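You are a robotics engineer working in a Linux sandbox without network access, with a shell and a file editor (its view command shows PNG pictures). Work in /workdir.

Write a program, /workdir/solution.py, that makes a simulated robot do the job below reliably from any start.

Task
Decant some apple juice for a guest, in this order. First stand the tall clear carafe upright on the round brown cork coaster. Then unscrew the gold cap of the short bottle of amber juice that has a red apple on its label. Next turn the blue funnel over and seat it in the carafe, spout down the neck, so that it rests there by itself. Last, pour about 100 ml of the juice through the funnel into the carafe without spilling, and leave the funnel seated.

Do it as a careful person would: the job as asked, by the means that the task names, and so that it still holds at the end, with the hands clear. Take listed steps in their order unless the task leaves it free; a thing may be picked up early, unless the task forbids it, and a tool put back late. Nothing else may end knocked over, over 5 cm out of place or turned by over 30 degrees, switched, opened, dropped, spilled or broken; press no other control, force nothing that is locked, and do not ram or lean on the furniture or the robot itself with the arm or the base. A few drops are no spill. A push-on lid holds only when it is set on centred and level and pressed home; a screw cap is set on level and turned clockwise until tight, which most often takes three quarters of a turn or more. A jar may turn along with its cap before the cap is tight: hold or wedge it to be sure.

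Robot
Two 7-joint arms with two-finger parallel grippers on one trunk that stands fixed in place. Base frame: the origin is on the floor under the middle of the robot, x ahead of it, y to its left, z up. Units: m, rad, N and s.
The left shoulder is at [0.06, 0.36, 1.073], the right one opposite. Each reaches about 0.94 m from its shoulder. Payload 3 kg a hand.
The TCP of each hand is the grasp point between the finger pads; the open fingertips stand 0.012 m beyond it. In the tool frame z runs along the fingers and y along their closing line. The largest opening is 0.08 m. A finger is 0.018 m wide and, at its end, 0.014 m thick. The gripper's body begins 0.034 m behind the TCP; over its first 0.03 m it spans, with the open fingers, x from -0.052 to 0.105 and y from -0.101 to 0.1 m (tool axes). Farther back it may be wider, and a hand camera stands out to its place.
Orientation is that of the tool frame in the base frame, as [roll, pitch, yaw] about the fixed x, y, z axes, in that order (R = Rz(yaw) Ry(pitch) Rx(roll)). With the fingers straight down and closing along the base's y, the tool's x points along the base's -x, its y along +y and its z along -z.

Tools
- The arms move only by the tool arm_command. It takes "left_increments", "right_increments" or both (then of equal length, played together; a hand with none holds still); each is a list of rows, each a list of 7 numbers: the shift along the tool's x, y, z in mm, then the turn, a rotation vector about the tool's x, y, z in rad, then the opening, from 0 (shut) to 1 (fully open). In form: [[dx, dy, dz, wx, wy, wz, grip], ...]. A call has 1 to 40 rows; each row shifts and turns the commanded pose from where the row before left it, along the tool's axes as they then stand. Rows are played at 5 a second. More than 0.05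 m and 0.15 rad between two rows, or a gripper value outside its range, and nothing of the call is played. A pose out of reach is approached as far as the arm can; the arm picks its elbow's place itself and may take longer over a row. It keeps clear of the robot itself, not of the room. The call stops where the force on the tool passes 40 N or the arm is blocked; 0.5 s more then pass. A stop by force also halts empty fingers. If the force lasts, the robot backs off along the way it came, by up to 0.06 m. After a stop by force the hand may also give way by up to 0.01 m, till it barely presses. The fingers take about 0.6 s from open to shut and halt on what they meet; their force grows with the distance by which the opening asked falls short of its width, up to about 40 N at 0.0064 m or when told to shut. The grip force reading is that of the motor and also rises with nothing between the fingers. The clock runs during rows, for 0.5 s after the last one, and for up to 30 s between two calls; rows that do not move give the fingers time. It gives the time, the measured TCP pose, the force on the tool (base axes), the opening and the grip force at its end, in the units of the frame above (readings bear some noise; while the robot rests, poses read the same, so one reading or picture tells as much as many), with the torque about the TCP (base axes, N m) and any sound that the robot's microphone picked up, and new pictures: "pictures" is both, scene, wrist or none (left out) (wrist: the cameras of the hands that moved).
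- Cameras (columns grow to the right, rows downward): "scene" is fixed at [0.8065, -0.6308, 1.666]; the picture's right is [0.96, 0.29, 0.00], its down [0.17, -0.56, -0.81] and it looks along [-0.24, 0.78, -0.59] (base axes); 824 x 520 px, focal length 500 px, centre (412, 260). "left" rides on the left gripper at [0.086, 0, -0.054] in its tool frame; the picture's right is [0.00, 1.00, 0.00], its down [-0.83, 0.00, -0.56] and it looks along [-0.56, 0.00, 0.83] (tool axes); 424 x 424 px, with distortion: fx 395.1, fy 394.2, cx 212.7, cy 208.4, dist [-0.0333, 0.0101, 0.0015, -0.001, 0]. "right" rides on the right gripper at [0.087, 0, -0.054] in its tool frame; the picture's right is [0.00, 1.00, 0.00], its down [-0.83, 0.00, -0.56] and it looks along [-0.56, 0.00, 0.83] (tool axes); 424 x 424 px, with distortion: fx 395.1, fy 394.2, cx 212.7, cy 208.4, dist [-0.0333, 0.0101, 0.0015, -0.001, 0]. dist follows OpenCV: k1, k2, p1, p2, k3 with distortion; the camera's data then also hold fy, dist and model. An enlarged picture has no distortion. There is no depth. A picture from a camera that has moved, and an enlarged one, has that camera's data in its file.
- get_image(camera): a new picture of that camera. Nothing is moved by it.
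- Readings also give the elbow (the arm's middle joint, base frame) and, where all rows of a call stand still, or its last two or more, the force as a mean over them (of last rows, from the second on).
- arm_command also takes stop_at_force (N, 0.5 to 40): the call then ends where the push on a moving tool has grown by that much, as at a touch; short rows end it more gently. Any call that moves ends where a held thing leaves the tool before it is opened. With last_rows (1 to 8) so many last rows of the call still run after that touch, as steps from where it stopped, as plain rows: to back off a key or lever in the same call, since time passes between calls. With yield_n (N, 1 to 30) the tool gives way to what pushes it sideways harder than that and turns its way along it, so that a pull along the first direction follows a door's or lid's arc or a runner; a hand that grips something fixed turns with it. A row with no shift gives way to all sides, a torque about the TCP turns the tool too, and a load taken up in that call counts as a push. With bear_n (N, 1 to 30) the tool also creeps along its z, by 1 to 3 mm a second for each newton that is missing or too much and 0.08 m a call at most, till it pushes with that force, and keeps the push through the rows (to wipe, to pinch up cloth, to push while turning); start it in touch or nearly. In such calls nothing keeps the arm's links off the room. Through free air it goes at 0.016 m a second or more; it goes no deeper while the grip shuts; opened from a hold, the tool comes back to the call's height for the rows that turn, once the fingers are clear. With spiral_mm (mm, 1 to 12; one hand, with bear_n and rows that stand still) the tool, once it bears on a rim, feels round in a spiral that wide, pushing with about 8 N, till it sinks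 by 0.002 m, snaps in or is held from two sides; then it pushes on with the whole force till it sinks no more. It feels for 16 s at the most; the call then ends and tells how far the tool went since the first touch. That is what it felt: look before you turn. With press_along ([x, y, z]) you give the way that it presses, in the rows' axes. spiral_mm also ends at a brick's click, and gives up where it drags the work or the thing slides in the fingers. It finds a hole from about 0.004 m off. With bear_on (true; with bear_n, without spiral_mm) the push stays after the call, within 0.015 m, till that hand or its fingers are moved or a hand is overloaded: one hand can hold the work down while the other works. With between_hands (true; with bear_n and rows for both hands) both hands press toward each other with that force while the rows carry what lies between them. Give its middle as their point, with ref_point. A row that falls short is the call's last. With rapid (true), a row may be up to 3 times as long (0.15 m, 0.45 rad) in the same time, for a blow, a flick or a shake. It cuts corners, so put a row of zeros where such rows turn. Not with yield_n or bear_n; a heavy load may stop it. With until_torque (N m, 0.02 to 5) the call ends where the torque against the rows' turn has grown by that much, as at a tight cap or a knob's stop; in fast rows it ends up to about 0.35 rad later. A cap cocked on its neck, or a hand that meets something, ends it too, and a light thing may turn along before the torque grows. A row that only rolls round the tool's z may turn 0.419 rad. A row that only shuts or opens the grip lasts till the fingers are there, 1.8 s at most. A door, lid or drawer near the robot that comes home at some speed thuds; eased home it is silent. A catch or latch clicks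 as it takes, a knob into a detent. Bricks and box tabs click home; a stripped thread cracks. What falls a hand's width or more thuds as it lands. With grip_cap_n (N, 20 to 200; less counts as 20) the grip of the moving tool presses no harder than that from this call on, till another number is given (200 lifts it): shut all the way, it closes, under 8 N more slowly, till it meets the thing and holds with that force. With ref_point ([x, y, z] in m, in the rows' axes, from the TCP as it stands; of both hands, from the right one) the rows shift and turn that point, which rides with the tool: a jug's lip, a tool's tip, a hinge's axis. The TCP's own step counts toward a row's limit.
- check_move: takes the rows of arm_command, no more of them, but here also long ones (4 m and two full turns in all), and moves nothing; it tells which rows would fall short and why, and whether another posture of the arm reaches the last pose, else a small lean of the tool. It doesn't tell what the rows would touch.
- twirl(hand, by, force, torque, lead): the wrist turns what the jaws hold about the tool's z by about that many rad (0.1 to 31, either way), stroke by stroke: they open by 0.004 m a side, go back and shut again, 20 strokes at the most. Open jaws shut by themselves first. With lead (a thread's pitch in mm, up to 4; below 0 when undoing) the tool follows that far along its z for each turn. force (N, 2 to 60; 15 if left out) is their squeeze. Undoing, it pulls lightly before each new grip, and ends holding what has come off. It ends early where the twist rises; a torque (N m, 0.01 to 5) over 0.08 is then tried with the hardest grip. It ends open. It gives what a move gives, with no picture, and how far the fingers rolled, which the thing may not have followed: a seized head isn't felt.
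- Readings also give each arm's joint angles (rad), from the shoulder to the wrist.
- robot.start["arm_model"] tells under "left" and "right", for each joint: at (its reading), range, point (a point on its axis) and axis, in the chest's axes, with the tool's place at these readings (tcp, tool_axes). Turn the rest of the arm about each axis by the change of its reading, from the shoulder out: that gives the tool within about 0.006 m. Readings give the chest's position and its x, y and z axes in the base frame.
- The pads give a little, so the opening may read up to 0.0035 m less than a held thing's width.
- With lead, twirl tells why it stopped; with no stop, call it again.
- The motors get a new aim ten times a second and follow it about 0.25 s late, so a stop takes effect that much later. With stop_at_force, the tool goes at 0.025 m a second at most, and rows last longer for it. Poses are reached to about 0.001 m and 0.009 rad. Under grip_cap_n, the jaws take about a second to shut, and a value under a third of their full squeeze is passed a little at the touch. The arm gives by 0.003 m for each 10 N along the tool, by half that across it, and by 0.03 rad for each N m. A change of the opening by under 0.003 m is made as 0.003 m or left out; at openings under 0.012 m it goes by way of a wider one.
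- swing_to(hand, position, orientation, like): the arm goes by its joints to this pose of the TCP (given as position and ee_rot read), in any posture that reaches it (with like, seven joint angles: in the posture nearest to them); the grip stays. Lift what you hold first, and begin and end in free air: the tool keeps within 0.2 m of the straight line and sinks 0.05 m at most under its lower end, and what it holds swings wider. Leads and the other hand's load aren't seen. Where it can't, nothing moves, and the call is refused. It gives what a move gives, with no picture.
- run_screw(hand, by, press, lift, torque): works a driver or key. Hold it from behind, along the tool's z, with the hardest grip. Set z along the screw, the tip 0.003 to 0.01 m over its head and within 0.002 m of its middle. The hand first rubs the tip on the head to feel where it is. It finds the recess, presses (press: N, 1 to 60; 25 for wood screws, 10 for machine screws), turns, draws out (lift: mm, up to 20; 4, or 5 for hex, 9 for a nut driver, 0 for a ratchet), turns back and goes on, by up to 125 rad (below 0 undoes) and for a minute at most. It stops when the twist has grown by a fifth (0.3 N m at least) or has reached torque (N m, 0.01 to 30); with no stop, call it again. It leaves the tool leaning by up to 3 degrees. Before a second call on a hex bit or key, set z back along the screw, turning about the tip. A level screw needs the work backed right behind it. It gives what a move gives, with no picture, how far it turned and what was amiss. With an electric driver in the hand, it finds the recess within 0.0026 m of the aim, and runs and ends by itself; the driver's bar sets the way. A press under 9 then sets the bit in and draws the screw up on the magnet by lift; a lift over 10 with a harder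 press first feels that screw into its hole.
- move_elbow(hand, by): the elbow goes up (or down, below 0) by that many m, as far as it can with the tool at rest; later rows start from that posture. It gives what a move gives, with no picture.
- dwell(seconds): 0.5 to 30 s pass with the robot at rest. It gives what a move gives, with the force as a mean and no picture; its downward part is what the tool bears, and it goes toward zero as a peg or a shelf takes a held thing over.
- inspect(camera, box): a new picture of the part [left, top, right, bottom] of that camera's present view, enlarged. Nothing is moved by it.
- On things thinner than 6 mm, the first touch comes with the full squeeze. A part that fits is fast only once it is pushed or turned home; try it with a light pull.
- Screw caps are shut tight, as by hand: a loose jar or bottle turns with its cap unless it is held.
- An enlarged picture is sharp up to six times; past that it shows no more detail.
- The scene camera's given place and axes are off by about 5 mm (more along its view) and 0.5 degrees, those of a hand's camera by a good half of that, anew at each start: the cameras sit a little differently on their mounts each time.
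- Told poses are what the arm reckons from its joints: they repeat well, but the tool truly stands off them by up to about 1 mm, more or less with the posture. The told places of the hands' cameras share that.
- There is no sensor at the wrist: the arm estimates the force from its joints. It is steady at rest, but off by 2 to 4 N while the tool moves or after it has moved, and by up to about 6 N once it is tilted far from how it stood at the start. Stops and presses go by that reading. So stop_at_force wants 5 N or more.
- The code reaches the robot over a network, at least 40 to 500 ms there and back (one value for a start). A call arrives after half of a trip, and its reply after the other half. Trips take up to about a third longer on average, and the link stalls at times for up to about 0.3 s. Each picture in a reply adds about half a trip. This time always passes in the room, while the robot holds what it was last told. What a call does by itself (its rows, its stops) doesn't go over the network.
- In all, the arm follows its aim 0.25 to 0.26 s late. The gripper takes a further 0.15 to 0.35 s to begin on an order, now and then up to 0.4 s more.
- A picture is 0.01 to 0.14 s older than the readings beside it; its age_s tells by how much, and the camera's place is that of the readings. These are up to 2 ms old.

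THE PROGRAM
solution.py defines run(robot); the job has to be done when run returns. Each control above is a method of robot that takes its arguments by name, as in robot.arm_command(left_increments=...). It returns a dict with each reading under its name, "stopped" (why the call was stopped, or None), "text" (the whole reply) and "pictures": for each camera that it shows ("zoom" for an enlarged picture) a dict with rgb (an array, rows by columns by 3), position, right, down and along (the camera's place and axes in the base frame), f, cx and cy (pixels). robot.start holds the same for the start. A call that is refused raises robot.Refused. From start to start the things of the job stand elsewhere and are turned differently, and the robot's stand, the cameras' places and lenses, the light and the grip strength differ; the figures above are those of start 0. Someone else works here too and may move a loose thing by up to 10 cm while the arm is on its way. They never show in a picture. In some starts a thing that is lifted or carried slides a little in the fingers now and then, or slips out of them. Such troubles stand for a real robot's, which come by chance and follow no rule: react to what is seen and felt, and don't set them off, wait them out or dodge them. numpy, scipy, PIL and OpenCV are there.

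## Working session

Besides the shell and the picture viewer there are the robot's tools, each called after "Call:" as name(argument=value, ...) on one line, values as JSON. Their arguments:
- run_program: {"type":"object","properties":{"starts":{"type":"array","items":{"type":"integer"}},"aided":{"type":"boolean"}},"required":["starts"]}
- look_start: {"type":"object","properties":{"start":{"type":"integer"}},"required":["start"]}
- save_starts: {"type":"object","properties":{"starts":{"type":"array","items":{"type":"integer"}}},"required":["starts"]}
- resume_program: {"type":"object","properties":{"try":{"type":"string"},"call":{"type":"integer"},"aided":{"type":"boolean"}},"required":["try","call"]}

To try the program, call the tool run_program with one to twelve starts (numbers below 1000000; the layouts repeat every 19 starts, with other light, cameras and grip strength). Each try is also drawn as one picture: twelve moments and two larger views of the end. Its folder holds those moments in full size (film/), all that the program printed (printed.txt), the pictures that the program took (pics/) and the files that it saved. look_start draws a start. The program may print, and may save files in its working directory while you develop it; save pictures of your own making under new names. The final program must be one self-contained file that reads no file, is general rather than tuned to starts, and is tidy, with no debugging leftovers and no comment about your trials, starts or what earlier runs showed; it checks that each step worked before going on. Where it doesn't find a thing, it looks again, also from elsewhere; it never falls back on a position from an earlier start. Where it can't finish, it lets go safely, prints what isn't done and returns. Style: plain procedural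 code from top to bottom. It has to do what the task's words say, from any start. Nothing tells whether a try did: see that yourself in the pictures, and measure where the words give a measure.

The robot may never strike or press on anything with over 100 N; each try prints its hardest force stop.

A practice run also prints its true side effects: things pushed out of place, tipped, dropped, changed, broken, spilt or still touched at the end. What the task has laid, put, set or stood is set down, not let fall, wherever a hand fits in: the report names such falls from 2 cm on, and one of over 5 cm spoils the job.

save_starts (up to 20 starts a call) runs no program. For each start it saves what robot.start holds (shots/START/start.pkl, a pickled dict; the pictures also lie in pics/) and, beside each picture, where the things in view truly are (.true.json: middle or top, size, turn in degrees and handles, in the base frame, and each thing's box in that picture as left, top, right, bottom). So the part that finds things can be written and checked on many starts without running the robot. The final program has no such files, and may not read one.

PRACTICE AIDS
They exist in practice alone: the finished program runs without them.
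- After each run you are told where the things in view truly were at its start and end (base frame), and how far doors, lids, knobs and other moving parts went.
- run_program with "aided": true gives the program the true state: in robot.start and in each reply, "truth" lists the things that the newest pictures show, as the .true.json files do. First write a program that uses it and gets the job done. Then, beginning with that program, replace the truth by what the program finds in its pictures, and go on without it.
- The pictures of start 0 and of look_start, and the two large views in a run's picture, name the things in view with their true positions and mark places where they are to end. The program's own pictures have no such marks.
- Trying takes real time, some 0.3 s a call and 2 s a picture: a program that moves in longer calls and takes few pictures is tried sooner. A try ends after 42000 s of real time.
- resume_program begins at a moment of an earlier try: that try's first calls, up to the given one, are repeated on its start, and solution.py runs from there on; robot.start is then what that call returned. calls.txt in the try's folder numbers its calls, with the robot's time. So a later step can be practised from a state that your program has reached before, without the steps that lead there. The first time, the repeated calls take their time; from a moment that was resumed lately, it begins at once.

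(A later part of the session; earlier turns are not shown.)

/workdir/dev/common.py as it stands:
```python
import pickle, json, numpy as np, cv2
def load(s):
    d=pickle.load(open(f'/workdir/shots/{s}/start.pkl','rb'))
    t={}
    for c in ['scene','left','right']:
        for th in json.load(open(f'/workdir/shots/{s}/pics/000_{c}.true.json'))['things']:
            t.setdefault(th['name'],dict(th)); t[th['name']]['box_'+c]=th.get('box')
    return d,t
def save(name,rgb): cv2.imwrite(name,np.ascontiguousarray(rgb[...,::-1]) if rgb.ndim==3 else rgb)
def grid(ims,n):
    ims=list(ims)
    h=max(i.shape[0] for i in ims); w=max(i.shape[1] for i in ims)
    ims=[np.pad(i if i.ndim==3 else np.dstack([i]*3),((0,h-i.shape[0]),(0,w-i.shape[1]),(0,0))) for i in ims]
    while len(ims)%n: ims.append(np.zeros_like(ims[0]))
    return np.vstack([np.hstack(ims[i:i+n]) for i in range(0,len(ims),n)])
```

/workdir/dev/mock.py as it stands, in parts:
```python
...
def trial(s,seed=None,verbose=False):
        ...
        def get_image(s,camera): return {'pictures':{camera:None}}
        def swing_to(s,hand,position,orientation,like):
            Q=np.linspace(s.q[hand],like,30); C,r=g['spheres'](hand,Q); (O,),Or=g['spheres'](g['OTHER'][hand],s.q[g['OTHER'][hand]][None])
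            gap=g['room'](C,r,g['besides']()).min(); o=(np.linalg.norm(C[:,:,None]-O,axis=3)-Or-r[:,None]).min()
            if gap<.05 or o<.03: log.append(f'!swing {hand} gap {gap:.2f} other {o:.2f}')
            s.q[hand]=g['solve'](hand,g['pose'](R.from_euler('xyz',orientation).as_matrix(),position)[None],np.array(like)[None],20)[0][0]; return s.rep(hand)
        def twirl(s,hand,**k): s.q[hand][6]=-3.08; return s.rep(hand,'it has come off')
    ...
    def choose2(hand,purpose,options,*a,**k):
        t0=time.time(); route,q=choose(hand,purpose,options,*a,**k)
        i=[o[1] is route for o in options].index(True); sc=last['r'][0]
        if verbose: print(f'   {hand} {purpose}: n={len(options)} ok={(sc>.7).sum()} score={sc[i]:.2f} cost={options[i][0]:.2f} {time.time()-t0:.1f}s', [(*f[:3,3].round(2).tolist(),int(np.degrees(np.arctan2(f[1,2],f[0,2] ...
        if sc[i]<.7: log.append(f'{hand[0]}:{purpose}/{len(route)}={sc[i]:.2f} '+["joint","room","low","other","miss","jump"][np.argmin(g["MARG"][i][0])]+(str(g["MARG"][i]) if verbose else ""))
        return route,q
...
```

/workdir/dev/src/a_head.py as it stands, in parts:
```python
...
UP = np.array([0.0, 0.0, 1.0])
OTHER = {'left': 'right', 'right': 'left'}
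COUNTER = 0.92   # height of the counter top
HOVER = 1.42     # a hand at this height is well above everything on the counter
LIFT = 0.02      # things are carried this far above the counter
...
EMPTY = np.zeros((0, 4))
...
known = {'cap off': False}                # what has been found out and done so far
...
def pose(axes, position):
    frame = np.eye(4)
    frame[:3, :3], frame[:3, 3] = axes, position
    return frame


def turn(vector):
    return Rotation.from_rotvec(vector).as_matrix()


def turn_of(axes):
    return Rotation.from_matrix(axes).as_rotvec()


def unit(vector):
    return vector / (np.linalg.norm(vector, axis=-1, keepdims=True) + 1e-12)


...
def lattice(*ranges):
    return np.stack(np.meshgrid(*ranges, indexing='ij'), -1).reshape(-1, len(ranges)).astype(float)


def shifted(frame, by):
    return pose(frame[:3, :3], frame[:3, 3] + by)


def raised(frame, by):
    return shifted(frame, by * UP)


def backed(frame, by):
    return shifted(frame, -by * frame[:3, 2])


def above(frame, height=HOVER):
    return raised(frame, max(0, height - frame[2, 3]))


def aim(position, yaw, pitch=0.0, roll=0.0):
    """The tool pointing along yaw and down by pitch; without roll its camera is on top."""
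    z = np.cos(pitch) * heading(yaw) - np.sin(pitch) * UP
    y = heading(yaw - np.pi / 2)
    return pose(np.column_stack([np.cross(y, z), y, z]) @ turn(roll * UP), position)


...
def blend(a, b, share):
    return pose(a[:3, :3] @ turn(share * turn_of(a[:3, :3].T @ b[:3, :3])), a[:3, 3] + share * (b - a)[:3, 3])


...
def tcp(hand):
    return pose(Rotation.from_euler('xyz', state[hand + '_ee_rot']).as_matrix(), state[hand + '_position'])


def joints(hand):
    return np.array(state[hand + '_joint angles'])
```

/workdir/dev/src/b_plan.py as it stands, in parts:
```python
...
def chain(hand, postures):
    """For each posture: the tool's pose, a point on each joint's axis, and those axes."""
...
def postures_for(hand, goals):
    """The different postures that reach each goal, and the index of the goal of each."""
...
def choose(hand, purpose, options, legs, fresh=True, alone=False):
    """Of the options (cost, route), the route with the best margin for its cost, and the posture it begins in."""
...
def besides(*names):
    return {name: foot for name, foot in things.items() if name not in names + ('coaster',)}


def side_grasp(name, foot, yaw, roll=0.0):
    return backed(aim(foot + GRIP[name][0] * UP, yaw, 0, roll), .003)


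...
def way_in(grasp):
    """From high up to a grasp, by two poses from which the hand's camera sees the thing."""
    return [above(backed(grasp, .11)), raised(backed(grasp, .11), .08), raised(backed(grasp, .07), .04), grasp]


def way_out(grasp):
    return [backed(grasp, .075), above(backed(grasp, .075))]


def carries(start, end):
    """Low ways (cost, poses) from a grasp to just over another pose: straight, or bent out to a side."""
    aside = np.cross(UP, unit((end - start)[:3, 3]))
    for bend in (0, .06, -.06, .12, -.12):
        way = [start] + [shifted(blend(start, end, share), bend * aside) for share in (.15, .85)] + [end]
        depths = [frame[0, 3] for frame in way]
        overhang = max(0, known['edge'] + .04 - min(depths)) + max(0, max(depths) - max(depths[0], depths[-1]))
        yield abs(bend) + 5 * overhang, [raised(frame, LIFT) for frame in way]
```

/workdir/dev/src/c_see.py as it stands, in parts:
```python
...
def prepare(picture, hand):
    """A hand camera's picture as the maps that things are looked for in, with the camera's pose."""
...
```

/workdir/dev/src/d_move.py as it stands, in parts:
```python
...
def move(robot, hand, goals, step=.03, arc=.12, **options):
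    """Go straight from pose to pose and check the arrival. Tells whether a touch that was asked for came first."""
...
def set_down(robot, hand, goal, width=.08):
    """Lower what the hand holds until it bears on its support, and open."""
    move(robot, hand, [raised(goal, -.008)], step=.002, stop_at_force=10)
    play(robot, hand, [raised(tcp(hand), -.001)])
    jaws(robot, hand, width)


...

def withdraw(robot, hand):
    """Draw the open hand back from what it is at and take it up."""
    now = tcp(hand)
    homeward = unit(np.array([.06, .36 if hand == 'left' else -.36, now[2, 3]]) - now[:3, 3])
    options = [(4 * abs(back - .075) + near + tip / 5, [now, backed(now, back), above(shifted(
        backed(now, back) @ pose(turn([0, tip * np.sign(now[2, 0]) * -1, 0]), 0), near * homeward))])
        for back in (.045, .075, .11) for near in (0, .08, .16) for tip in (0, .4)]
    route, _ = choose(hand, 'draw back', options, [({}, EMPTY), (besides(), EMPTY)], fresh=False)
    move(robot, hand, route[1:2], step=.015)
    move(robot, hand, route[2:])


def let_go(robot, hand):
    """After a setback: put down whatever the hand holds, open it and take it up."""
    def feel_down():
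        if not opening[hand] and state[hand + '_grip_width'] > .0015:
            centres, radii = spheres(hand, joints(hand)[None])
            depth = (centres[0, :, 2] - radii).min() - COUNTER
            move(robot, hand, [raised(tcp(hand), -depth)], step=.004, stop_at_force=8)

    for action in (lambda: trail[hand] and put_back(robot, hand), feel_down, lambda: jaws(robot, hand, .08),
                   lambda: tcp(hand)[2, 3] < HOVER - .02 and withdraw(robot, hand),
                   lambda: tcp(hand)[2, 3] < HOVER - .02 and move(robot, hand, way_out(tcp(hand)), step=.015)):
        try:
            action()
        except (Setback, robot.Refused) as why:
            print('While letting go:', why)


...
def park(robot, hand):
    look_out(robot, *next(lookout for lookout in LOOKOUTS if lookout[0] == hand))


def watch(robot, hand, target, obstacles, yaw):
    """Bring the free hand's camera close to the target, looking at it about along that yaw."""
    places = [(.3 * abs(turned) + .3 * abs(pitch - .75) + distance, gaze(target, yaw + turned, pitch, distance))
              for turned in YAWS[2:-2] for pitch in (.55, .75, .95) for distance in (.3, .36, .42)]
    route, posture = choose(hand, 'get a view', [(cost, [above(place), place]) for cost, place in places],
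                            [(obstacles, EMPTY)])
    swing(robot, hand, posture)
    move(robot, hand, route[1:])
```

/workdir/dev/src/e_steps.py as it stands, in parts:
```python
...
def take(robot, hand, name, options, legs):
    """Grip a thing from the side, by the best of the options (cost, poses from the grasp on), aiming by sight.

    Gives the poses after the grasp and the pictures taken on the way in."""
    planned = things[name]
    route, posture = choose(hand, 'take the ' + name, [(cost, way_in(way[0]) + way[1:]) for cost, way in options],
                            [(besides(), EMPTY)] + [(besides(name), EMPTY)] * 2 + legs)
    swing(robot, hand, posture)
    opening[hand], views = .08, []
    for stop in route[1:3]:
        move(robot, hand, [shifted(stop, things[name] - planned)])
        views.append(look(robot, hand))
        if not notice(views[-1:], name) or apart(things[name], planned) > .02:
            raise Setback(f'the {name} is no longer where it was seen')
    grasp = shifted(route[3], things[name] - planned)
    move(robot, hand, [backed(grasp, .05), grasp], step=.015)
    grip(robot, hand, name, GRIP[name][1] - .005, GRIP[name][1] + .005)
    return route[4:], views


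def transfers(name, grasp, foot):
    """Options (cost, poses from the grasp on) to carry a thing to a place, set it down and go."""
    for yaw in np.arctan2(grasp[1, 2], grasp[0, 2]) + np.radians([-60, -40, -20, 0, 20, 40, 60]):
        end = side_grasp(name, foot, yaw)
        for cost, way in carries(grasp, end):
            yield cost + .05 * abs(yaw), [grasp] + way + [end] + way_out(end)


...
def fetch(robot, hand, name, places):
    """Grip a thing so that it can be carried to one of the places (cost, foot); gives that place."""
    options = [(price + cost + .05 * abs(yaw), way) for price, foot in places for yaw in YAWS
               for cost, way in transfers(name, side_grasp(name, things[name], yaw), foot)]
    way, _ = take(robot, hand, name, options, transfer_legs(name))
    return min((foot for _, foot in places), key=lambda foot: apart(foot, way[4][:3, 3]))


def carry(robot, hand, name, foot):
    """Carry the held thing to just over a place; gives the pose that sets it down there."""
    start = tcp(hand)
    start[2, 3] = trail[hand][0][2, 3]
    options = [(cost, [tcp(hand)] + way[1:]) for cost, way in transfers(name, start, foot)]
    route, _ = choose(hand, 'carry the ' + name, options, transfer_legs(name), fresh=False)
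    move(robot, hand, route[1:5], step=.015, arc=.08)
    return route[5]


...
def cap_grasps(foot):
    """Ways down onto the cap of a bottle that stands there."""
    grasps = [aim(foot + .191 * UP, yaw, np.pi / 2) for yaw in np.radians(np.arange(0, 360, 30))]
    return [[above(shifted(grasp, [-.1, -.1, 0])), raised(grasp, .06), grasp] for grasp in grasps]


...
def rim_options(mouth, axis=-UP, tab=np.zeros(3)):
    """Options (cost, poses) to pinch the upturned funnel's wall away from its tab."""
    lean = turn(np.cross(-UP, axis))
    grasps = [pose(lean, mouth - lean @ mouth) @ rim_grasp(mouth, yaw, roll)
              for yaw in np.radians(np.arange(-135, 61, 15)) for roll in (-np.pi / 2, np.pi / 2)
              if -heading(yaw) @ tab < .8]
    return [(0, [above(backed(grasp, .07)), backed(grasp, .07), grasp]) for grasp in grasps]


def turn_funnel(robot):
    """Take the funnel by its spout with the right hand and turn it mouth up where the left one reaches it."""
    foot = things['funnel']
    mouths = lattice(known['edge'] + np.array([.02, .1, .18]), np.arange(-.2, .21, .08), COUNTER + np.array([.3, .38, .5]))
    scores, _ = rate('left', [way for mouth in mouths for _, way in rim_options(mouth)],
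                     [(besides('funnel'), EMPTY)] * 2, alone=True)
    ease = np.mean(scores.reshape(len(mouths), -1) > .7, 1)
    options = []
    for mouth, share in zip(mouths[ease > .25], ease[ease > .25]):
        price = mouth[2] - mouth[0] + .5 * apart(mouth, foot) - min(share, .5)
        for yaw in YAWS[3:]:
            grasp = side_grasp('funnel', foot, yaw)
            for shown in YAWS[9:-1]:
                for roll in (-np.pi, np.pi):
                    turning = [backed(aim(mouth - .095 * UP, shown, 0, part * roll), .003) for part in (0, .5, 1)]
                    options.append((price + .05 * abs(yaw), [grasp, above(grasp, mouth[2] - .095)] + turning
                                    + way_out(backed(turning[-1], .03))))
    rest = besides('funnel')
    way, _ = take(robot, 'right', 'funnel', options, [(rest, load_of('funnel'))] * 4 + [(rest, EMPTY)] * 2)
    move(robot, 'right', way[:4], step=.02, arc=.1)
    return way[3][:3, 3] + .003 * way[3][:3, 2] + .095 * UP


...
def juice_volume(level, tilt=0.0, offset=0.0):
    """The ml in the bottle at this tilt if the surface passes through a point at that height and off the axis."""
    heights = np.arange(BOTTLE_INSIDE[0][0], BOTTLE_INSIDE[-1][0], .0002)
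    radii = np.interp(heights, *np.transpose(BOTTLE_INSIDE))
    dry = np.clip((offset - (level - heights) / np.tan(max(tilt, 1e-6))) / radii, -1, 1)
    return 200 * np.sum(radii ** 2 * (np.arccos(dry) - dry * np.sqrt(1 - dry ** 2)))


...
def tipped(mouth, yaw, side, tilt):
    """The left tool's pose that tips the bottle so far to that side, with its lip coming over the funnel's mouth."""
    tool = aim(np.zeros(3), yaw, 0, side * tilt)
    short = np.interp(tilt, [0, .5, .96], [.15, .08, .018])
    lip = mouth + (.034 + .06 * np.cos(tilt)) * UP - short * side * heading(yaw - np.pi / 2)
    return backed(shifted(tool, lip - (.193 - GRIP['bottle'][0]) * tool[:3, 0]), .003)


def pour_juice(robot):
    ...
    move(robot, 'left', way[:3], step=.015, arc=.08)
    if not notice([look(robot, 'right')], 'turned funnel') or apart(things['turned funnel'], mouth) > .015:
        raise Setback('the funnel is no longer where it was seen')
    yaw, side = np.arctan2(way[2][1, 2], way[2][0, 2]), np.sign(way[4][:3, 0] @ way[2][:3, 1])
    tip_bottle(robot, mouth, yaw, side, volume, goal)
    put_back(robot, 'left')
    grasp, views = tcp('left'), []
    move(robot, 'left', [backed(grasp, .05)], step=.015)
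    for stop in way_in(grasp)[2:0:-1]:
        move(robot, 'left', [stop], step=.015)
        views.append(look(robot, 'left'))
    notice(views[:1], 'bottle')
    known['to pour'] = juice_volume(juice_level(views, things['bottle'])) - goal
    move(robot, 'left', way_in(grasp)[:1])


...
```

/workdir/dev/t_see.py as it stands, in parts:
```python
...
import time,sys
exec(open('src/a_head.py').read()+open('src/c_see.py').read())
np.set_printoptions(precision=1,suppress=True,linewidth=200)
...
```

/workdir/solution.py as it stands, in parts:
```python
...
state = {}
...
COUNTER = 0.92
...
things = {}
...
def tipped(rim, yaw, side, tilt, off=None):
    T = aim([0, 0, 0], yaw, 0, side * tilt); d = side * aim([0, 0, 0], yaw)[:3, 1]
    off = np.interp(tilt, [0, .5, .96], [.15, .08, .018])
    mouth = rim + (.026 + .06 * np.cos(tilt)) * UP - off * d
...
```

```bash
cd /workdir/dev && cat > ed.py <<'E'
def sub(f,*pairs):
    p='/workdir/dev/src/'+f if not f.startswith('/') else f
    s=open(p).read()
    for a,b in zip(pairs[::2],pairs[1::2]):
        assert s.count(a)==1,(s.count(a),a)
        s=s.replace(a,b)
    open(p,'w').write(s)
def redef(f,name,new):
    import re
    p='/workdir/dev/src/'+f; s=open(p).read()
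    m=re.search(r'^def '+name+r'\(.*?(?=\n\n\n|\Z)',s,re.S|re.M); assert m,name
    t=s[:m.start()]+new.strip('\n')+s[m.end():] if new else s[:m.start()]+s[m.end():].lstrip('\n')
    open(p,'w').write(t.rstrip('\n')+'\n')
E
python3 - <<'E'
from ed import *
sub('a_head.py',"COUNTER = 0.92 ","SHOULDER = {'left': np.array([.06, .36, 1.073]), 'right': np.array([.06, -.36, 1.073])}\nCOUNTER = 0.92 ",
"def aim(",'''def aloft(hand, frame):
    """The pose taken high up, and as far toward the shoulder as the arm's reach then needs."""
    arm = backed(above(frame), .21)[:3, 3] - SHOULDER[hand]
    excess = max(0, np.linalg.norm(arm[:2]) - np.sqrt(max(.1, .69 ** 2 - arm[2] ** 2)))
    return shifted(above(frame), -excess * unit(arm * [1, 1, 0]))


def aim(''')
redef('b_plan.py','way_in','''def way_in(hand, grasp):
    """From high up to a grasp, by two poses from which the hand's camera sees the thing."""
    return [aloft(hand, backed(grasp, .11)), raised(backed(grasp, .11), .08), raised(backed(grasp, .07), .04), grasp]''')
redef('b_plan.py','way_out','''def way_out(hand, grasp):
    return [backed(grasp, .075), aloft(hand, backed(grasp, .075))]''')
redef('b_plan.py','carries','''def carries(start, end):
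    """Ways (cost, poses) from a grasp to over another pose: low and straight, low and bent to a side, or high."""
    aside = np.cross(UP, unit((end - start)[:3, 3]))
    for bend, height in ((0, LIFT), (.06, LIFT), (-.06, LIFT), (.12, LIFT), (-.12, LIFT), (0, .29)):
        way = [start] + [shifted(blend(start, end, share), bend * aside) for share in (.15, .85)] + [end]
        depths = [frame[0, 3] for frame in way]
        stray = max(0, known['edge'] + .04 - min(depths)) + max(depths) - max(depths[0], depths[-1])
        yield abs(bend) + 5 * stray + 2 * height, [raised(frame, height) for frame in way]''')
redef('d_move.py','withdraw','''def withdraw(robot, hand):
    """Draw the open hand back from what it is at and take it up."""
    now = tcp(hand)
    homeward = unit((SHOULDER[hand] - now[:3, 3]) * [1, 1, 0])
    options = []
    for back in (.045, .075, .11):
        clear = backed(now, back)
        for near, dip in lattice((0, .08, .16), (0, .4)):
            end = pose(turn(dip * np.cross(UP, now[:3, 2])) @ now[:3, :3], clear[:3, 3] + near * homeward)
            options.append((4 * abs(back - .075) + near + dip / 5, [now, clear, aloft(hand, end)]))
    route, _ = choose(hand, 'draw back', options, [({}, EMPTY), (besides(), EMPTY)], fresh=False)
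    move(robot, hand, route[1:2], step=.015)
    move(robot, hand, route[2:])''')
sub('d_move.py',"way_out(tcp(hand))","way_out(hand, tcp(hand))","[above(place), place]","[aloft(hand, place), place]",
"""    move(robot, hand, [raised(goal, -.008)]""","""    if tcp(hand)[2, 3] > goal[2, 3] + 2 * LIFT:
        move(robot, hand, [raised(goal, LIFT)], step=.012)
    move(robot, hand, [raised(goal, -.008)]""")
sub('e_steps.py',"way_in(way[0])","way_in(hand, way[0])","def transfers(name,","def transfers(hand, name,","way_out(end)","way_out(hand, end)",
"in transfers(name, side","in transfers(hand, name, side","in transfers(name, start","in transfers(hand, name, start",
"above(shifted(grasp, [-.1, -.1, 0]))","aloft('right', shifted(grasp, [-.05, -.05, 0]))","[above(backed(grasp, .07)),","[aloft('left', backed(grasp, .07)),",
"way_out(backed(turning","way_out('right', backed(turning","way_in(grasp)[2:0","way_in('left', grasp)[2:0","way_in(grasp)[:1]","way_in('left', grasp)[:1]",
"[.15, .08, .018]","[.19, .11, .018]")
sub('/workdir/dev/mock.py',"        if sc[i]<.7:","        if 'carry' in purpose: log.append(f'{purpose[10:13]} {np.linalg.norm((route[5]-route[0])[:3,3]):.2f} c{options[i][0]:.2f}')\n        if sc[i]<.7:")
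E
export OMP_NUM_THREADS=1 OPENBLAS_NUM_THREADS=1; (timeout 560 python3 mock.py "range(0,10)" > o1.txt 2>&1 & timeout 560 python3 mock.py "range(10,19)" > o2.txt 2>&1; wait); cat o1.txt o2.txt
```

```text
0 None 40s car 0.14 c0.04 | bot 0.53 c0.59
1 None 50s r:take the carafe/11=0.32 room | car 0.21 c0.27 | r:carry the carafe/8=0.37 room | bot 0.09 c0.04
2 None 50s car 0.19 c0.04 | bot 0.28 c0.04
3 None 42s car 0.18 c0.04 | bot 0.55 c0.56
4 None 44s car 0.21 c0.05 | bot 0.49 c0.19
5 None 40s car 0.14 c0.04 | bot 0.47 c0.64
6 None 48s car 0.20 c0.04 | bot 0.40 c0.04
7 None 48s car 0.19 c0.04 | bot 0.43 c0.04
8 None 46s car 0.18 c0.04 | bot 0.11 c0.05
9 None 45s car 0.15 c0.04 | bot 0.18 c0.05
10 None 42s car 0.32 c0.06 | l:take the bottle/11=0.70 room | bot 0.45 c0.63
11 None 45s car 0.20 c0.04 | bot 0.47 c0.63
12 None 35s car 0.21 c0.09
13 None 46s car 0.17 c0.05 | bot 0.13 c0.05
14 None 45s car 0.17 c0.04 | bot 0.12 c0.05
15 None 47s car 0.18 c0.04 | bot 0.37 c0.05
16 None 43s car 0.19 c0.04 | bot 0.38 c0.29
17 None 42s car 0.22 c0.09 | bot 0.34 c0.10
18 None 44s car 0.16 c0.04 | bot 0.21 c0.06
```

```bash
cd /workdir/dev && cat > src/z_debug.py <<'E'


# ================= debugging only
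import pickle, time
np.set_printoptions(precision=3, suppress=True, linewidth=200)
NAMES = {'carafe': 'carafe', 'coaster': 'coaster', 'bottle': 'apple juice bottle', 'funnel': 'funnel', 'turned funnel': 'funnel'}
REC = []; TR = {}
_run, _notice, _choose, _tip, _see, _level, _pour, _grip, _set_down, _locate, _play, _tab = run, notice, choose, tip_bottle, fit_funnel, juice_level, pour_juice, grip, set_down, locate, play, tab_direction
def T(): return '%6.1f' % state['time_s']
def look(robot, hand):
    r = robot.get_image(camera=hand); v = prepare(r['pictures'][hand], hand)
    tr = {x['name']: x for x in r.get('truth', [])}
    for k, x in tr.items():
        if k in TR and np.linalg.norm(np.subtract(x['centre'], TR[k]['centre'])) > .004: print(T(), '   truth', k, TR[k]['centre'], '->', x['centre'], 'tilt', x['tilt'])
    TR.update(tr); v['id'] = len(REC)
    REC.append(dict(pic=r['pictures'][hand], hand=hand, state={k: x for k, x in state.items() if k not in ('pictures', 'text')}, shift=eye_shift[hand], truth=dict(TR), cap_off=known['cap off'], things=dict(things), asked=[]))
    return v
SC = []
def locate(view, name, *a):
    r = _locate(view, name, *a); SC.append(r[1]); return r
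def notice(views, name, *a, **k):
    SC.clear(); ok = _notice(views, name, *a, **k); t = TR.get(NAMES[name])
    for v in views: REC[v['id']]['asked'].append(name)
    err = (things[name][:2] - t['centre'][:2]) * 1000 if ok and t else None
    print(T(), 'notice', name, [v['id'] for v in views], np.round(SC, 2), things[name] if ok else 'NOT SEEN', '' if err is None else 'err %s' % err.round(1))
    if HELP and name == 'bottle' and t and (not ok or np.abs(err).max() > 8):
        things[name] = np.array([*t['centre'][:2], COUNTER]); print('      HELPED'); return True
    return ok
def choose(hand, purpose, options, *a, **k):
    route, q = _choose(hand, purpose, options, *a, **k)
    print(T(), 'plan', hand, purpose, [(*f[:3, 3].round(2).tolist(), int(np.degrees(np.arctan2(f[1, 2], f[0, 2])))) for f in (route[min(3, len(route) - 1)], route[-1])])
    return route, q
def fit_funnel(view, mouth, axis, *a):
    m, x, s = _see(view, mouth, axis, *a); REC[view['id']]['asked'].append(('fit', mouth, axis)); t = TR.get('funnel', {})
    print(T(), 'fit funnel', view['id'], 'shift', ((m - mouth) * 1000).round(1), 'axis', x, 'score %.2f' % s, 'centre', m + .0625 * x, 'true', t.get('centre'), t.get('tilt'))
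    return m, x, s
def tab_direction(*a):
    r = _tab(*a); print(T(), 'tab', r); return r
def juice_level(views, foot):
    r = _level(views, foot); print(T(), 'level', [v['id'] for v in views], '%.4f' % r, [round(float(_level([v], foot)), 4) for v in views], '%.0f ml' % juice_volume(r))
    for v in views: REC[v['id']]['asked'].append(('level', foot))
    return r
def grip(robot, hand, name, *a, **k):
    try: _grip(robot, hand, name, *a, **k)
    finally: print(T(), 'grip', hand, name, state[hand + '_grip_width'], state[hand + '_ft_force'])
def play(robot, hand, frames, **k):
    try: return _play(robot, hand, frames, **k)
    finally:
        extra = [l for l in state['text'].split('\n') if l.startswith('heard') or 'out of reach' in l]
        if extra or state['stopped'] or 'stop_at_force' in k: print(T(), '  >>', hand, (state['stopped'] or '')[:70], extra, 'to go', ((frames[-1] - tcp(hand))[:3, 3] * 1000).round(1), 'at', tcp(hand)[:3, 3], 'F', state[hand + '_ft_force'], 'w', state[hand + '_grip_width'])
def tip_bottle(robot, mouth, yaw, side, volume, goal):
    if POUR: return _tip(robot, mouth, yaw, side, volume, goal)
    move(robot, 'left', [tipped(mouth, yaw, side, tilt) for tilt in (.5, .96)], step=.015, arc=.08); look(robot, 'right')
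def pour_juice(robot):
    _pour(robot); print(T(), 'to pour', known['to pour'])
    if not POUR: known['to pour'] = 0
def run(robot):
    t0 = time.time(); twirl = robot.twirl
    def twirl2(**k):
        r = twirl(**k); print(T(), 'twirl', r['stopped'], r['right_grip_width'], r['right_ft_force'], r['left_ft_force']); return r
    robot.twirl = twirl2
    try: _run(robot)
    finally:
        pickle.dump(REC, open('rec.pkl', 'wb')); print(T(), 'end; real %.0f s' % (time.time() - t0), 'edge %.3f' % known['edge'], eye_shift)
E
cat > build.sh <<'E'
#!/bin/bash
# usage: build.sh final | build.sh POUR HELP [extra file]
cd /workdir/dev
if [ "$1" = final ]; then cat src/[a-e]_*.py > ../solution.py; else (cat src/[a-e]_*.py src/z_debug.py; echo "POUR, HELP = $1, $2"; [ -n "$3" ] && cat $3) > ../solution.py; fi
python3 -m py_compile ../solution.py && wc -l ../solution.py; rm -rf ../__pycache__
E
chmod +x build.sh; ./build.sh 0 1
```

```text
1103 ../solution.py
```

Call:
run_program(starts=[9], aided=true)

```text
start 9: the program ran to its end; ended at 330 s after 170 calls; force stops 0; side effects: none; picture: runs/012_start9/film.png
truly, at the start (base frame, m): carafe middle [0.595, -0.08, 1.045], turned -90.0 degrees; coaster middle [0.738, -0.042, 0.923], turned -42.0 degrees; apple juice bottle middle [0.697, 0.244, 1.016], turned -51.0 degrees; funnel middle [0.715, -0.21, 0.982], turned -90.0 degrees; apple juice bottle cap middle [0.697, 0.244, 1.106], turned -51.0 degrees
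truly, at the end (base frame, m): carafe middle [0.728, -0.039, 1.051], turned -70.0 degrees; coaster middle [0.738, -0.042, 0.923], turned -42.0 degrees; apple juice bottle middle [0.697, 0.244, 1.016], turned -51.0 degrees; funnel middle [0.715, -0.21, 0.982], turned -90.0 degrees
0.244, 1.106] -> [0.59, 0.1, 1.107] tilt 0
 178.3 notice bottle [31] [0.31 0.31] NOT SEEN 
      HELPED
 180.8 twirl it has come off its thread and is still held 0.03 [0.5, -0.6, 1.6] [-0.3, 1.4, -0.8]
 216.2   >> right  [] to go [ 0.1 -0.1  0.4] at [0.589 0.1   1.144] F [1.8, -0.8, 2.1] w 0.03
 222.4 plan right lay the cap down [(0.59, -0.35, 0.96, 177), (0.59, -0.35, 0.96, 177)]
 233.5   >> right stopped in row 14 (right hand): the force on the tool changed by as mu [] to go [ 0.4  0.2 -7.7] at [ 0.59  -0.35   0.935] F [1.3, 0.4, 2.3] w 0.03
 235.8 plan right draw back [(0.47, -0.35, 1.42, 55), (0.47, -0.35, 1.42, 55)]
 248.6   >> left stopped in row 14 (left hand): the force on the tool changed by as muc [] to go [-0.4  0.1 -6.8] at [0.695 0.241 0.999] F [-1.6, 0.9, -0.9] w 0.0588
 251.0 plan left draw back [(0.64, 0.19, 1.42, 45), (0.64, 0.19, 1.42, 45)]
 260.6    truth apple juice bottle [0.59, 0.1, 1.017] -> [0.697, 0.244, 1.016] tilt 0
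 260.6 notice coaster [32, 33] [0.61 0.65] [ 0.734 -0.042  0.92 ] err [-3.8  0.4]
 260.6 notice bottle [32, 33] [0.52 0.07] [0.69  0.244 0.92 ] err [-7.1  0.4]
 260.6 notice funnel [32, 33] [0.62 0.69] [ 0.712 -0.2    0.92 ] err [-3.3 10.1]
 260.6 notice carafe [32, 33] [0.26 0.56 0.6 ] [ 0.725 -0.038  0.926] err [-2.7  0.8]
 260.6 plan right take the funnel [(0.71, -0.2, 1.02, 75), (0.55, -0.28, 1.42, 45)]
Setback: it found no way there; nothing moved
 284.1 notice coaster [34, 35] [0.6  0.64] [ 0.735 -0.042  0.92 ] err [-3.4  0.4]
 284.1 notice bottle [34, 35] [0.52 0.09] [0.689 0.244 0.92 ] err [-7.5  0.4]
 284.1 notice funnel [34, 35] [0.61 0.69] [ 0.712 -0.2    0.92 ] err [-2.9 10.1]
 284.1 notice carafe [34, 35] [0.26 0.57 0.61] [ 0.726 -0.039  0.926] err [-2.4  0.4]
 284.1 plan right take the funnel [(0.71, -0.2, 1.02, 75), (0.6, -0.3, 1.42, 75)]
Setback: it found no way there; nothing moved
 307.9 notice coaster [36, 37] [0.6  0.64] [ 0.734 -0.041  0.92 ] err [-4.2  0.8]
 307.9 notice bottle [36, 37] [0.51 0.1 ] [0.69  0.244 0.92 ] err [-7.1  0.4]
 307.9 notice funnel [36, 37] [0.61 0.69] [ 0.711 -0.2    0.92 ] err [-3.7 10.1]
 307.9 notice carafe [36, 37] [0.26 0.58 0.61] [ 0.725 -0.038  0.926] err [-2.8  0.8]
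 307.9 plan right take the funnel [(0.71, -0.2, 1.02, 75), (0.55, -0.28, 1.42, 45)]
Setback: it found no way there; nothing moved
Not done: seat the funnel in the carafe; pour the juice
 329.6 end; real 413 s edge 0.530 {'left': array([-0.001, -0.001, -0.002]), 'right': array([ 0.001, -0.001, -0.003])}
```

```bash
cd /workdir; cut -c1-200 runs/012_start9/printed.txt | grep -v "notice \(coaster\|funnel\|bottle\) \[[0-9]*, " | head -70; grep -n swing runs/012_start9/calls.txt | cut -c1-330 | head -14
```

```text
   4.1 notice carafe [0, 1] [0.26 0.71] [ 0.593 -0.079  0.92 ] err [-1.7  0.5]
   4.1 plan right take the carafe [(0.59, -0.08, 1.12, 0), (0.65, -0.04, 1.42, 0)]
Setback: it found no way there; nothing moved
  20.9 notice carafe [2, 3] [0.02 0.71] [ 0.593 -0.079  0.92 ] err [-2.1  0.9]
  20.9 plan right take the carafe [(0.59, -0.08, 1.12, 0), (0.65, -0.04, 1.42, 0)]
Setback: it found no way there; nothing moved
  29.4 notice carafe [4, 5] [0.02 0.71] [ 0.593 -0.079  0.92 ] err [-1.7  0.9]
  29.4 plan right take the carafe [(0.59, -0.08, 1.12, 0), (0.65, -0.04, 1.42, 0)]
Setback: it found no way there; nothing moved
  37.9 notice carafe [6, 7] [0.02 0.71] [ 0.593 -0.079  0.92 ] err [-1.7  0.9]
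  37.9 plan right take the carafe [(0.59, -0.08, 1.12, 0), (0.65, -0.04, 1.42, 0)]
Setback: it found no way there; nothing moved
  46.7 notice carafe [8, 9] [0.03 0.71] [ 0.594 -0.079  0.92 ] err [-1.3  0.9]
  46.7 plan right take the carafe [(0.59, -0.08, 1.12, 0), (0.66, -0.01, 1.42, -20)]
Setback: it found no way there; nothing moved
  55.3 notice carafe [10, 11] [0.02 0.7 ] [ 0.594 -0.079  0.92 ] err [-1.3  0.9]
  55.3 plan right take the carafe [(0.59, -0.08, 1.12, 0), (0.65, -0.04, 1.42, 0)]
Setback: it found no way there; nothing moved
  63.8 notice carafe [12, 13] [0.02 0.73] [ 0.593 -0.079  0.92 ] err [-1.7  0.9]
  63.8 plan right take the carafe [(0.59, -0.08, 1.12, 0), (0.66, -0.01, 1.42, -20)]
Setback: it found no way there; nothing moved
  72.1 notice carafe [14, 15] [0.02 0.71] [ 0.593 -0.079  0.92 ] err [-2.1  0.9]
  72.1 plan right take the carafe [(0.59, -0.08, 1.12, 0), (0.65, -0.04, 1.42, 0)]
Setback: it found no way there; nothing moved
  80.7 notice carafe [16, 17] [0.02 0.71] [ 0.593 -0.079  0.92 ] err [-1.7  0.9]
  80.7 plan right take the carafe [(0.59, -0.08, 1.12, 0), (0.65, -0.04, 1.42, 0)]
Setback: it found no way there; nothing moved
  89.2 notice carafe [18, 19] [0.03 0.71] [ 0.593 -0.079  0.92 ] err [-1.7  0.9]
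  89.2 plan right take the carafe [(0.59, -0.08, 1.12, 0), (0.65, -0.04, 1.42, 0)]
Setback: it found no way there; nothing moved
  97.6 notice carafe [20, 21] [0.02 0.71] [ 0.593 -0.079  0.92 ] err [-1.7  0.9]
  97.6 plan right take the carafe [(0.59, -0.08, 1.12, 0), (0.65, -0.04, 1.42, 0)]
Setback: it found no way there; nothing moved
 106.1 notice carafe [22, 23] [0.03 0.71] [ 0.593 -0.079  0.92 ] err [-1.7  1.3]
 106.1 plan right take the carafe [(0.59, -0.08, 1.12, -14), (0.65, -0.05, 1.42, 5)]
 114.6 notice carafe [24] [0.58] [ 0.596 -0.082  0.92 ] err [ 1.3 -2.1]
 115.9 notice carafe [25] [0.49] [ 0.596 -0.081  0.92 ] err [ 1.  -1.3]
 120.5 grip right carafe 0.0546 [3.7, 3.1, 4.8]
 120.5 plan right carry the carafe [(0.71, -0.04, 1.14, 2), (0.65, -0.05, 1.42, 5)]
 123.9    truth carafe [0.595, -0.08, 1.045] -> [0.728, -0.04, 1.071] tilt 1
 123.9 notice coaster [26] [0.72] [ 0.73 -0.04  0.92] err [-7.9  2.3]
 127.4   >> right stopped in row 14 (right hand): the force on the tool changed by as mu [] to go [-0.5  0.5 -7.6] at [ 0.727 -0.039  1.123] F [2.2, 3.4, -0.1] w 0.0546
 129.7 plan right draw back [(0.65, -0.05, 1.42, 4), (0.65, -0.05, 1.42, 4)]
 137.5    truth carafe [0.728, -0.04, 1.071] -> [0.728, -0.039, 1.051] tilt 0
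 137.5 notice carafe [27, 28] [0.27 0.57 0.62] [ 0.726 -0.038  0.926] err [-2.4  0.8]
 137.5 plan left take the bottle [(0.69, 0.24, 1.0, 45), (0.51, 0.09, 1.42, 5)]
 155.6 notice bottle [29] [0.43] [0.698 0.247 0.92 ] err [1.4 3.2]
 156.9 notice bottle [30] [0.24 0.24] NOT SEEN 
      HELPED
 161.4 grip left bottle 0.0588 [-0.8, 2.3, 4.8]
 161.4 plan left carry the bottle [(0.6, 0.12, 1.02, 11), (0.51, 0.09, 1.42, 5)]
 168.4   >> left stopped in row 13 (left hand): the force on the tool changed by as muc [] to go [-0.3 -0.3 -8.5] at [0.587 0.1   1.   ] F [0.2, 3.2, -4.4] w 0.0588
 172.3 grip left bottle 0.0588 [0.4, 1.8, 0.5]
 172.3 plan right reach the cap [(0.59, 0.1, 1.11, -120), (0.59, 0.1, 1.11, -120)]
 178.3    truth apple juice bottle [0.697, 0.244, 1.016] -> [0.59, 0.1, 1.017] tilt 0
 178.3    truth apple juice bottle cap [0.697, 0.244, 1.106] -> [0.59, 0.1, 1.107] tilt 0
 178.3 notice bottle [31] [0.31 0.31] NOT SEEN 
      HELPED
 180.8 twirl it has come off its thread and is still held 0.03 [0.5, -0.6, 1.6] [-0.3, 1.4, -0.8]
 216.2   >> right  [] to go [ 0.1 -0.1  0.4] at [0.589 0.1   1.144] F [1.8, -0.8, 2.1] w 0.03
 222.4 plan right lay the cap down [(0.59, -0.35, 0.96, 177), (0.59, -0.35, 0.96, 177)]
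 233.5   >> right stopped in row 14 (right hand): the force on the tool changed by as mu [] to go [ 0.4  0.2 -7.7] at [ 0.59  -0.35   0.935] F [1.3, 0.4, 2.3] w 0.03
 235.8 plan right draw back [(0.47, -0.35, 1.42, 55), (0.47, -0.35, 1.42, 55)]
 248.6   >> left stopped in row 14 (left hand): the force on the tool changed by as muc [] to go [-0.4  0.1 -6.8] at [0.695 0.241 0.999] F [-1.6, 0.9, -0.9] w 0.0588
 251.0 plan left draw back [(0.64, 0.19, 1.42, 45), (0.64, 0.19, 1.42, 45)]
 260.6    truth apple juice bottle [0.59, 0.1, 1.017] -> [0.697, 0.244, 1.016] tilt 0
 260.6 notice carafe [32, 33] [0.26 0.56 0.6 ] [ 0.725 -0.038  0.926] err [-2.7  0.8]
 260.6 plan right take the funnel [(0.71, -0.2, 1.02, 75), (0.55, -0.28, 1.42, 45)]
Setback: it found no way there; nothing moved
 284.1 notice carafe [34, 35] [0.26 0.57 0.61] [ 0.726 -0.039  0.926] err [-2.4  0.4]
3:3 2.3 s swing_to
4:4 4.1 s swing_to
7:7 16.8 s swing_to
10:10 20.9 s swing_to
13:13 25.3 s swing_to
16:16 29.4 s swing_to
19:19 33.7 s swing_to
22:22 37.9 s swing_to
25:25 42.5 s swing_to
28:28 46.7 s swing_to
31:31 51.1 s swing_to
34:34 55.3 s swing_to
37:37 59.6 s swing_to
40:40 63.8 s swing_to
```

```bash
cd /workdir/dev; cat > t_sw.py <<'E'
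import glob,pickle
exec(''.join(open(f).read() for f in sorted(glob.glob('/workdir/dev/src/[a-e]_*.py'))))
np.set_printoptions(precision=2,suppress=True,linewidth=200)
R=pickle.load(open('../runs/012_start9/rec.pkl','rb'))
state.update(R[3]['state']); print(joints('right'),tcp('right')[:3,3],joints('left'),tcp('left')[:3,3])
for name,foot,yaw in [('carafe',[.593,-.079,.92],0),('carafe',[.593,-.079,.92],-.26),('funnel',[.71,-.2,.92],1.31)]:
    G=way_in('right',side_grasp(name,np.array(foot),np.float64(yaw)))[0]
    Q,_=postures_for('right',G[None])
    for q in Q:
        P=chain('right',np.linspace(joints('right'),q,31))[0][:,:3,3]; d=unit(P[-1]-P[0]); t=np.clip((P-P[0])@d,0,np.linalg.norm(P[-1]-P[0]))
        print(name,yaw,q,'dev %.2f'%np.linalg.norm(P-P[0]-t[:,None]*d,axis=1).max(),'sink %.2f'%(min(P[0,2],P[-1,2])-P[:,2].min()),P[10],P[20])
print(R[24]['state']['right_joint angles'],R[29]['state']['left_joint angles'])
E
python3 t_sw.py; sed -n 1,14p ../runs/012_start9/calls.txt
```

```text
[ 0.14 -0.45  0.07  1.57  0.06  1.96 -0.32] [ 0.4  -0.27  1.44] [ 0.06 -0.55 -0.04  1.64  0.01  1.98 -0.37] [0.37 0.36 1.44]
carafe 0 [ 0.06 -0.66  0.43  2.23 -1.42  0.39 -1.45] dev 0.11 sink 0.00 [ 0.48 -0.29  1.45] [ 0.51 -0.22  1.48]
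carafe 0 [-0.58 -0.69  1.11  1.84  2.32 -0.47  1.42] dev 0.21 sink 0.00 [ 0.42 -0.04  1.55] [ 0.46 -0.    1.6 ]
carafe 0 [-0.4  -0.88  0.67  2.31 -0.89  0.08 -1.76] dev 0.10 sink 0.00 [ 0.47 -0.27  1.47] [ 0.49 -0.2   1.5 ]
carafe 0 [ 0.45 -0.59  0.19  2.23 -1.58  0.6  -1.43] dev 0.10 sink 0.00 [ 0.48 -0.29  1.44] [ 0.52 -0.22  1.46]
carafe -0.26 [-0.17 -0.65  0.75  2.11 -1.18  0.71 -1.52] dev 0.07 sink 0.00 [ 0.46 -0.26  1.44] [ 0.49 -0.18  1.47]
carafe -0.26 [ 0.47 -0.44  0.35  2.09 -1.49  1.04 -1.44] dev 0.08 sink 0.00 [ 0.46 -0.27  1.42] [ 0.5  -0.2   1.43]
funnel 1.31 [-0.74  0.1   0.52  1.58  1.53  1.53  1.48] dev 0.10 sink 0.03 [ 0.48 -0.2   1.4 ] [ 0.58 -0.21  1.4 ]
funnel 1.31 [ 0.06  0.09 -0.34  1.58  1.6   1.59  1.48] dev 0.07 sink 0.01 [ 0.48 -0.22  1.41] [ 0.57 -0.23  1.42]
[0.417, -0.3, 0.496, 2.433, -1.707, 1.154, -0.909] [0.644, 0.213, 0.049, 2.169, -1.648, 1.52, -0.754]
1 0.1 s get_image
2 0.2 s get_image
3 2.3 s swing_to
4 4.1 s swing_to
5 4.1 s get_image
6 4.2 s get_image
7 16.8 s swing_to
8 18.0 s arm_command
9 19.1 s arm_command
10 20.9 s swing_to
11 21.0 s get_image
12 21.1 s get_image
13 25.3 s swing_to
14 26.5 s arm_command
```

View /workdir/runs/012_start9/film.png

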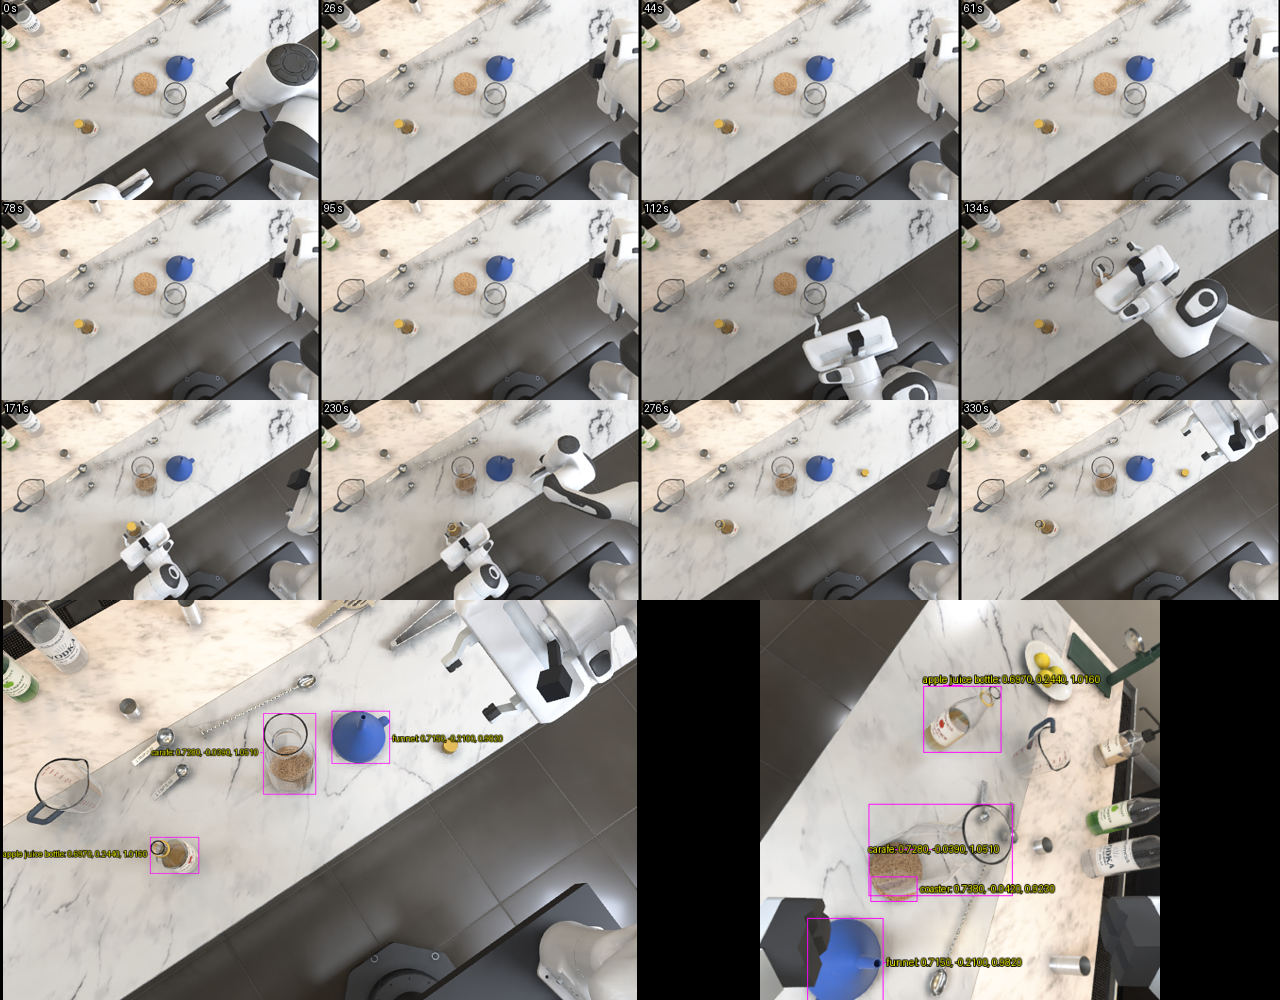

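```bash
cd /workdir/dev; tail -8 ../runs/012_start9/calls.txt; cat > x.py <<'E'
def run(robot):
    state.update(robot.start); known['edge']=.53
    print(joints('right'), tcp('right'))
    def sw(G,q):
        try:
            state.update(robot.swing_to(hand='right',position=G[:3,3].tolist(),orientation=Rotation.from_matrix(G[:3,:3]).as_euler('xyz').tolist(),**({} if q is None else dict(like=q.tolist()))))
            print('  ok',joints('right'),state['time_s']); return True
        except robot.Refused as e: print('  refused',e)
    for yaw in (1.31,1.05,.79,.52):
      for dz in (0,-.06):
        G=raised(way_in('right',side_grasp('funnel',np.array([.71,-.2,.92]),np.float64(yaw)))[0],dz)
        Q,_=postures_for('right',G[None])
        for q in Q[:2]:
            park(robot,'right'); print(yaw,dz,q); 
            if not sw(chain('right',q[None])[0][0],q):
                D=np.linalg.inv(tcp('right'))@G
                print('   check',robot.check_move(right_increments=[[*(D[:3,3]*1000).tolist(),*turn_of(D[:3,:3]).tolist(),1]])['text'][:300])
                sw(G,q)
E
./build.sh 0 1 x.py
```

```text
135 305.4 s arm_command
136 307.9 s swing_to
137 307.9 s get_image
138 308.0 s get_image
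139 325.6 s swing_to
140 327.2 s swing_to
141 328.4 s arm_command
142 329.6 s arm_command
1121 ../solution.py
```

Call:
resume_program(try="012_start9", call=6)

```text
start 9: the program ran to its end; ended at 93 s after 33 calls; force stops 0; side effects: none; picture: runs/013_start9/film.png
truly, at the start (base frame, m): carafe middle [0.595, -0.08, 1.045], turned -90.0 degrees; coaster middle [0.738, -0.042, 0.923], turned -42.0 degrees; apple juice bottle middle [0.697, 0.244, 1.016], turned -51.0 degrees; funnel middle [0.715, -0.21, 0.982], turned -90.0 degrees; apple juice bottle cap middle [0.697, 0.244, 1.106], turned -51.0 degrees
truly, at the end (base frame, m): carafe middle [0.595, -0.08, 1.045], turned -90.0 degrees; coaster middle [0.738, -0.042, 0.923], turned -42.0 degrees; apple juice bottle middle [0.697, 0.244, 1.016], turned -51.0 degrees; funnel middle [0.715, -0.21, 0.982], turned -90.0 degrees
     0.     0.     1.   ]]
1.31 0 [-0.741  0.098  0.522  1.576  1.526  1.527  1.48 ]
  refused it found no way there; nothing moved
   check every row is in reach
  refused it found no way there; nothing moved
1.31 0 [ 0.062  0.091 -0.341  1.576  1.6    1.59   1.48 ]
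  refused it found no way there; nothing moved
   check every row is in reach
  refused it found no way there; nothing moved
1.31 -0.06 [-0.737  0.094  0.511  1.706  1.533  1.529  1.354]
  ok [-0.726  0.094  0.499  1.703  1.534  1.529  1.356] 7.7
1.31 -0.06 [ 0.094  0.088 -0.371  1.706  1.599  1.592  1.354]
  ok [-0.026  0.087 -0.244  1.703  1.588  1.588  1.353] 13.8
1.05 0 [-0.418 -0.166  0.214  1.859  1.646  1.263  1.439]
  ok [-0.346 -0.164  0.15   1.859  1.634  1.251  1.445] 20.0
1.05 0 [ 1.928 -1.533 -0.994  1.916 -0.814  0.582 -3.57 ]
  ok [-0.023 -0.162 -0.138  1.857  1.593  1.21   1.436] 26.3
1.05 -0.06 [-0.424 -0.163  0.222  1.98   1.686  1.273  1.309]
  ok [-0.367 -0.162  0.169  1.983  1.682  1.269  1.311] 32.4
1.05 -0.06 [ 1.866 -1.613 -1.08   2.037 -0.843  0.516 -3.615]
  ok [ 0.035 -0.161 -0.194  1.981  1.639  1.215  1.302] 38.4
0.79 0 [-0.04  -0.34   0.018  2.031  1.689  0.82   1.406]
  ok [ 0.005 -0.34  -0.017  2.03   1.679  0.806  1.405] 44.5
0.79 0 [ 1.746 -1.299 -1.094  2.063 -1.126  0.266 -3.107]
  ok [ 0.124 -0.342 -0.112  2.03   1.655  0.775  1.407] 50.7
0.79 -0.06 [-0.006 -0.338 -0.014  2.147  1.788  0.835  1.247]
  ok [ 0.009 -0.339 -0.026  2.149  1.789  0.836  1.241] 56.9
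0.79 -0.06 [ 1.65  -0.68  -1.491  1.799 -2.029 -0.519 -1.83 ]
  ok [ 0.726 -0.426 -0.588  2.138  1.648  0.595  1.201] 62.9
0.52 0 [ 1.147 -0.493 -1.021  2.097 -1.228 -0.326 -2.368]
  ok [ 0.735 -0.445 -0.375  2.039  1.805  0.126  1.175] 69.1
0.52 0 [ 1.489 -0.858 -1.104  2.023 -1.797  0.042 -2.087]
  ok [ 0.52  -0.422 -0.218  2.054  1.813  0.202  1.237] 75.5
0.52 -0.06 [ 1.035 -0.39  -0.982  2.28  -0.912 -0.524 -2.652]
  ok [ 1.442 -0.759 -1.089  1.957 -2.731 -0.049 -1.065] 83.4
0.52 -0.06 [ 1.578 -1.066 -1.142  2.115 -2.14   0.174 -1.93 ]
  ok [ 1.445 -0.764 -1.086  1.958 -2.747 -0.044 -1.052] 92.6
```

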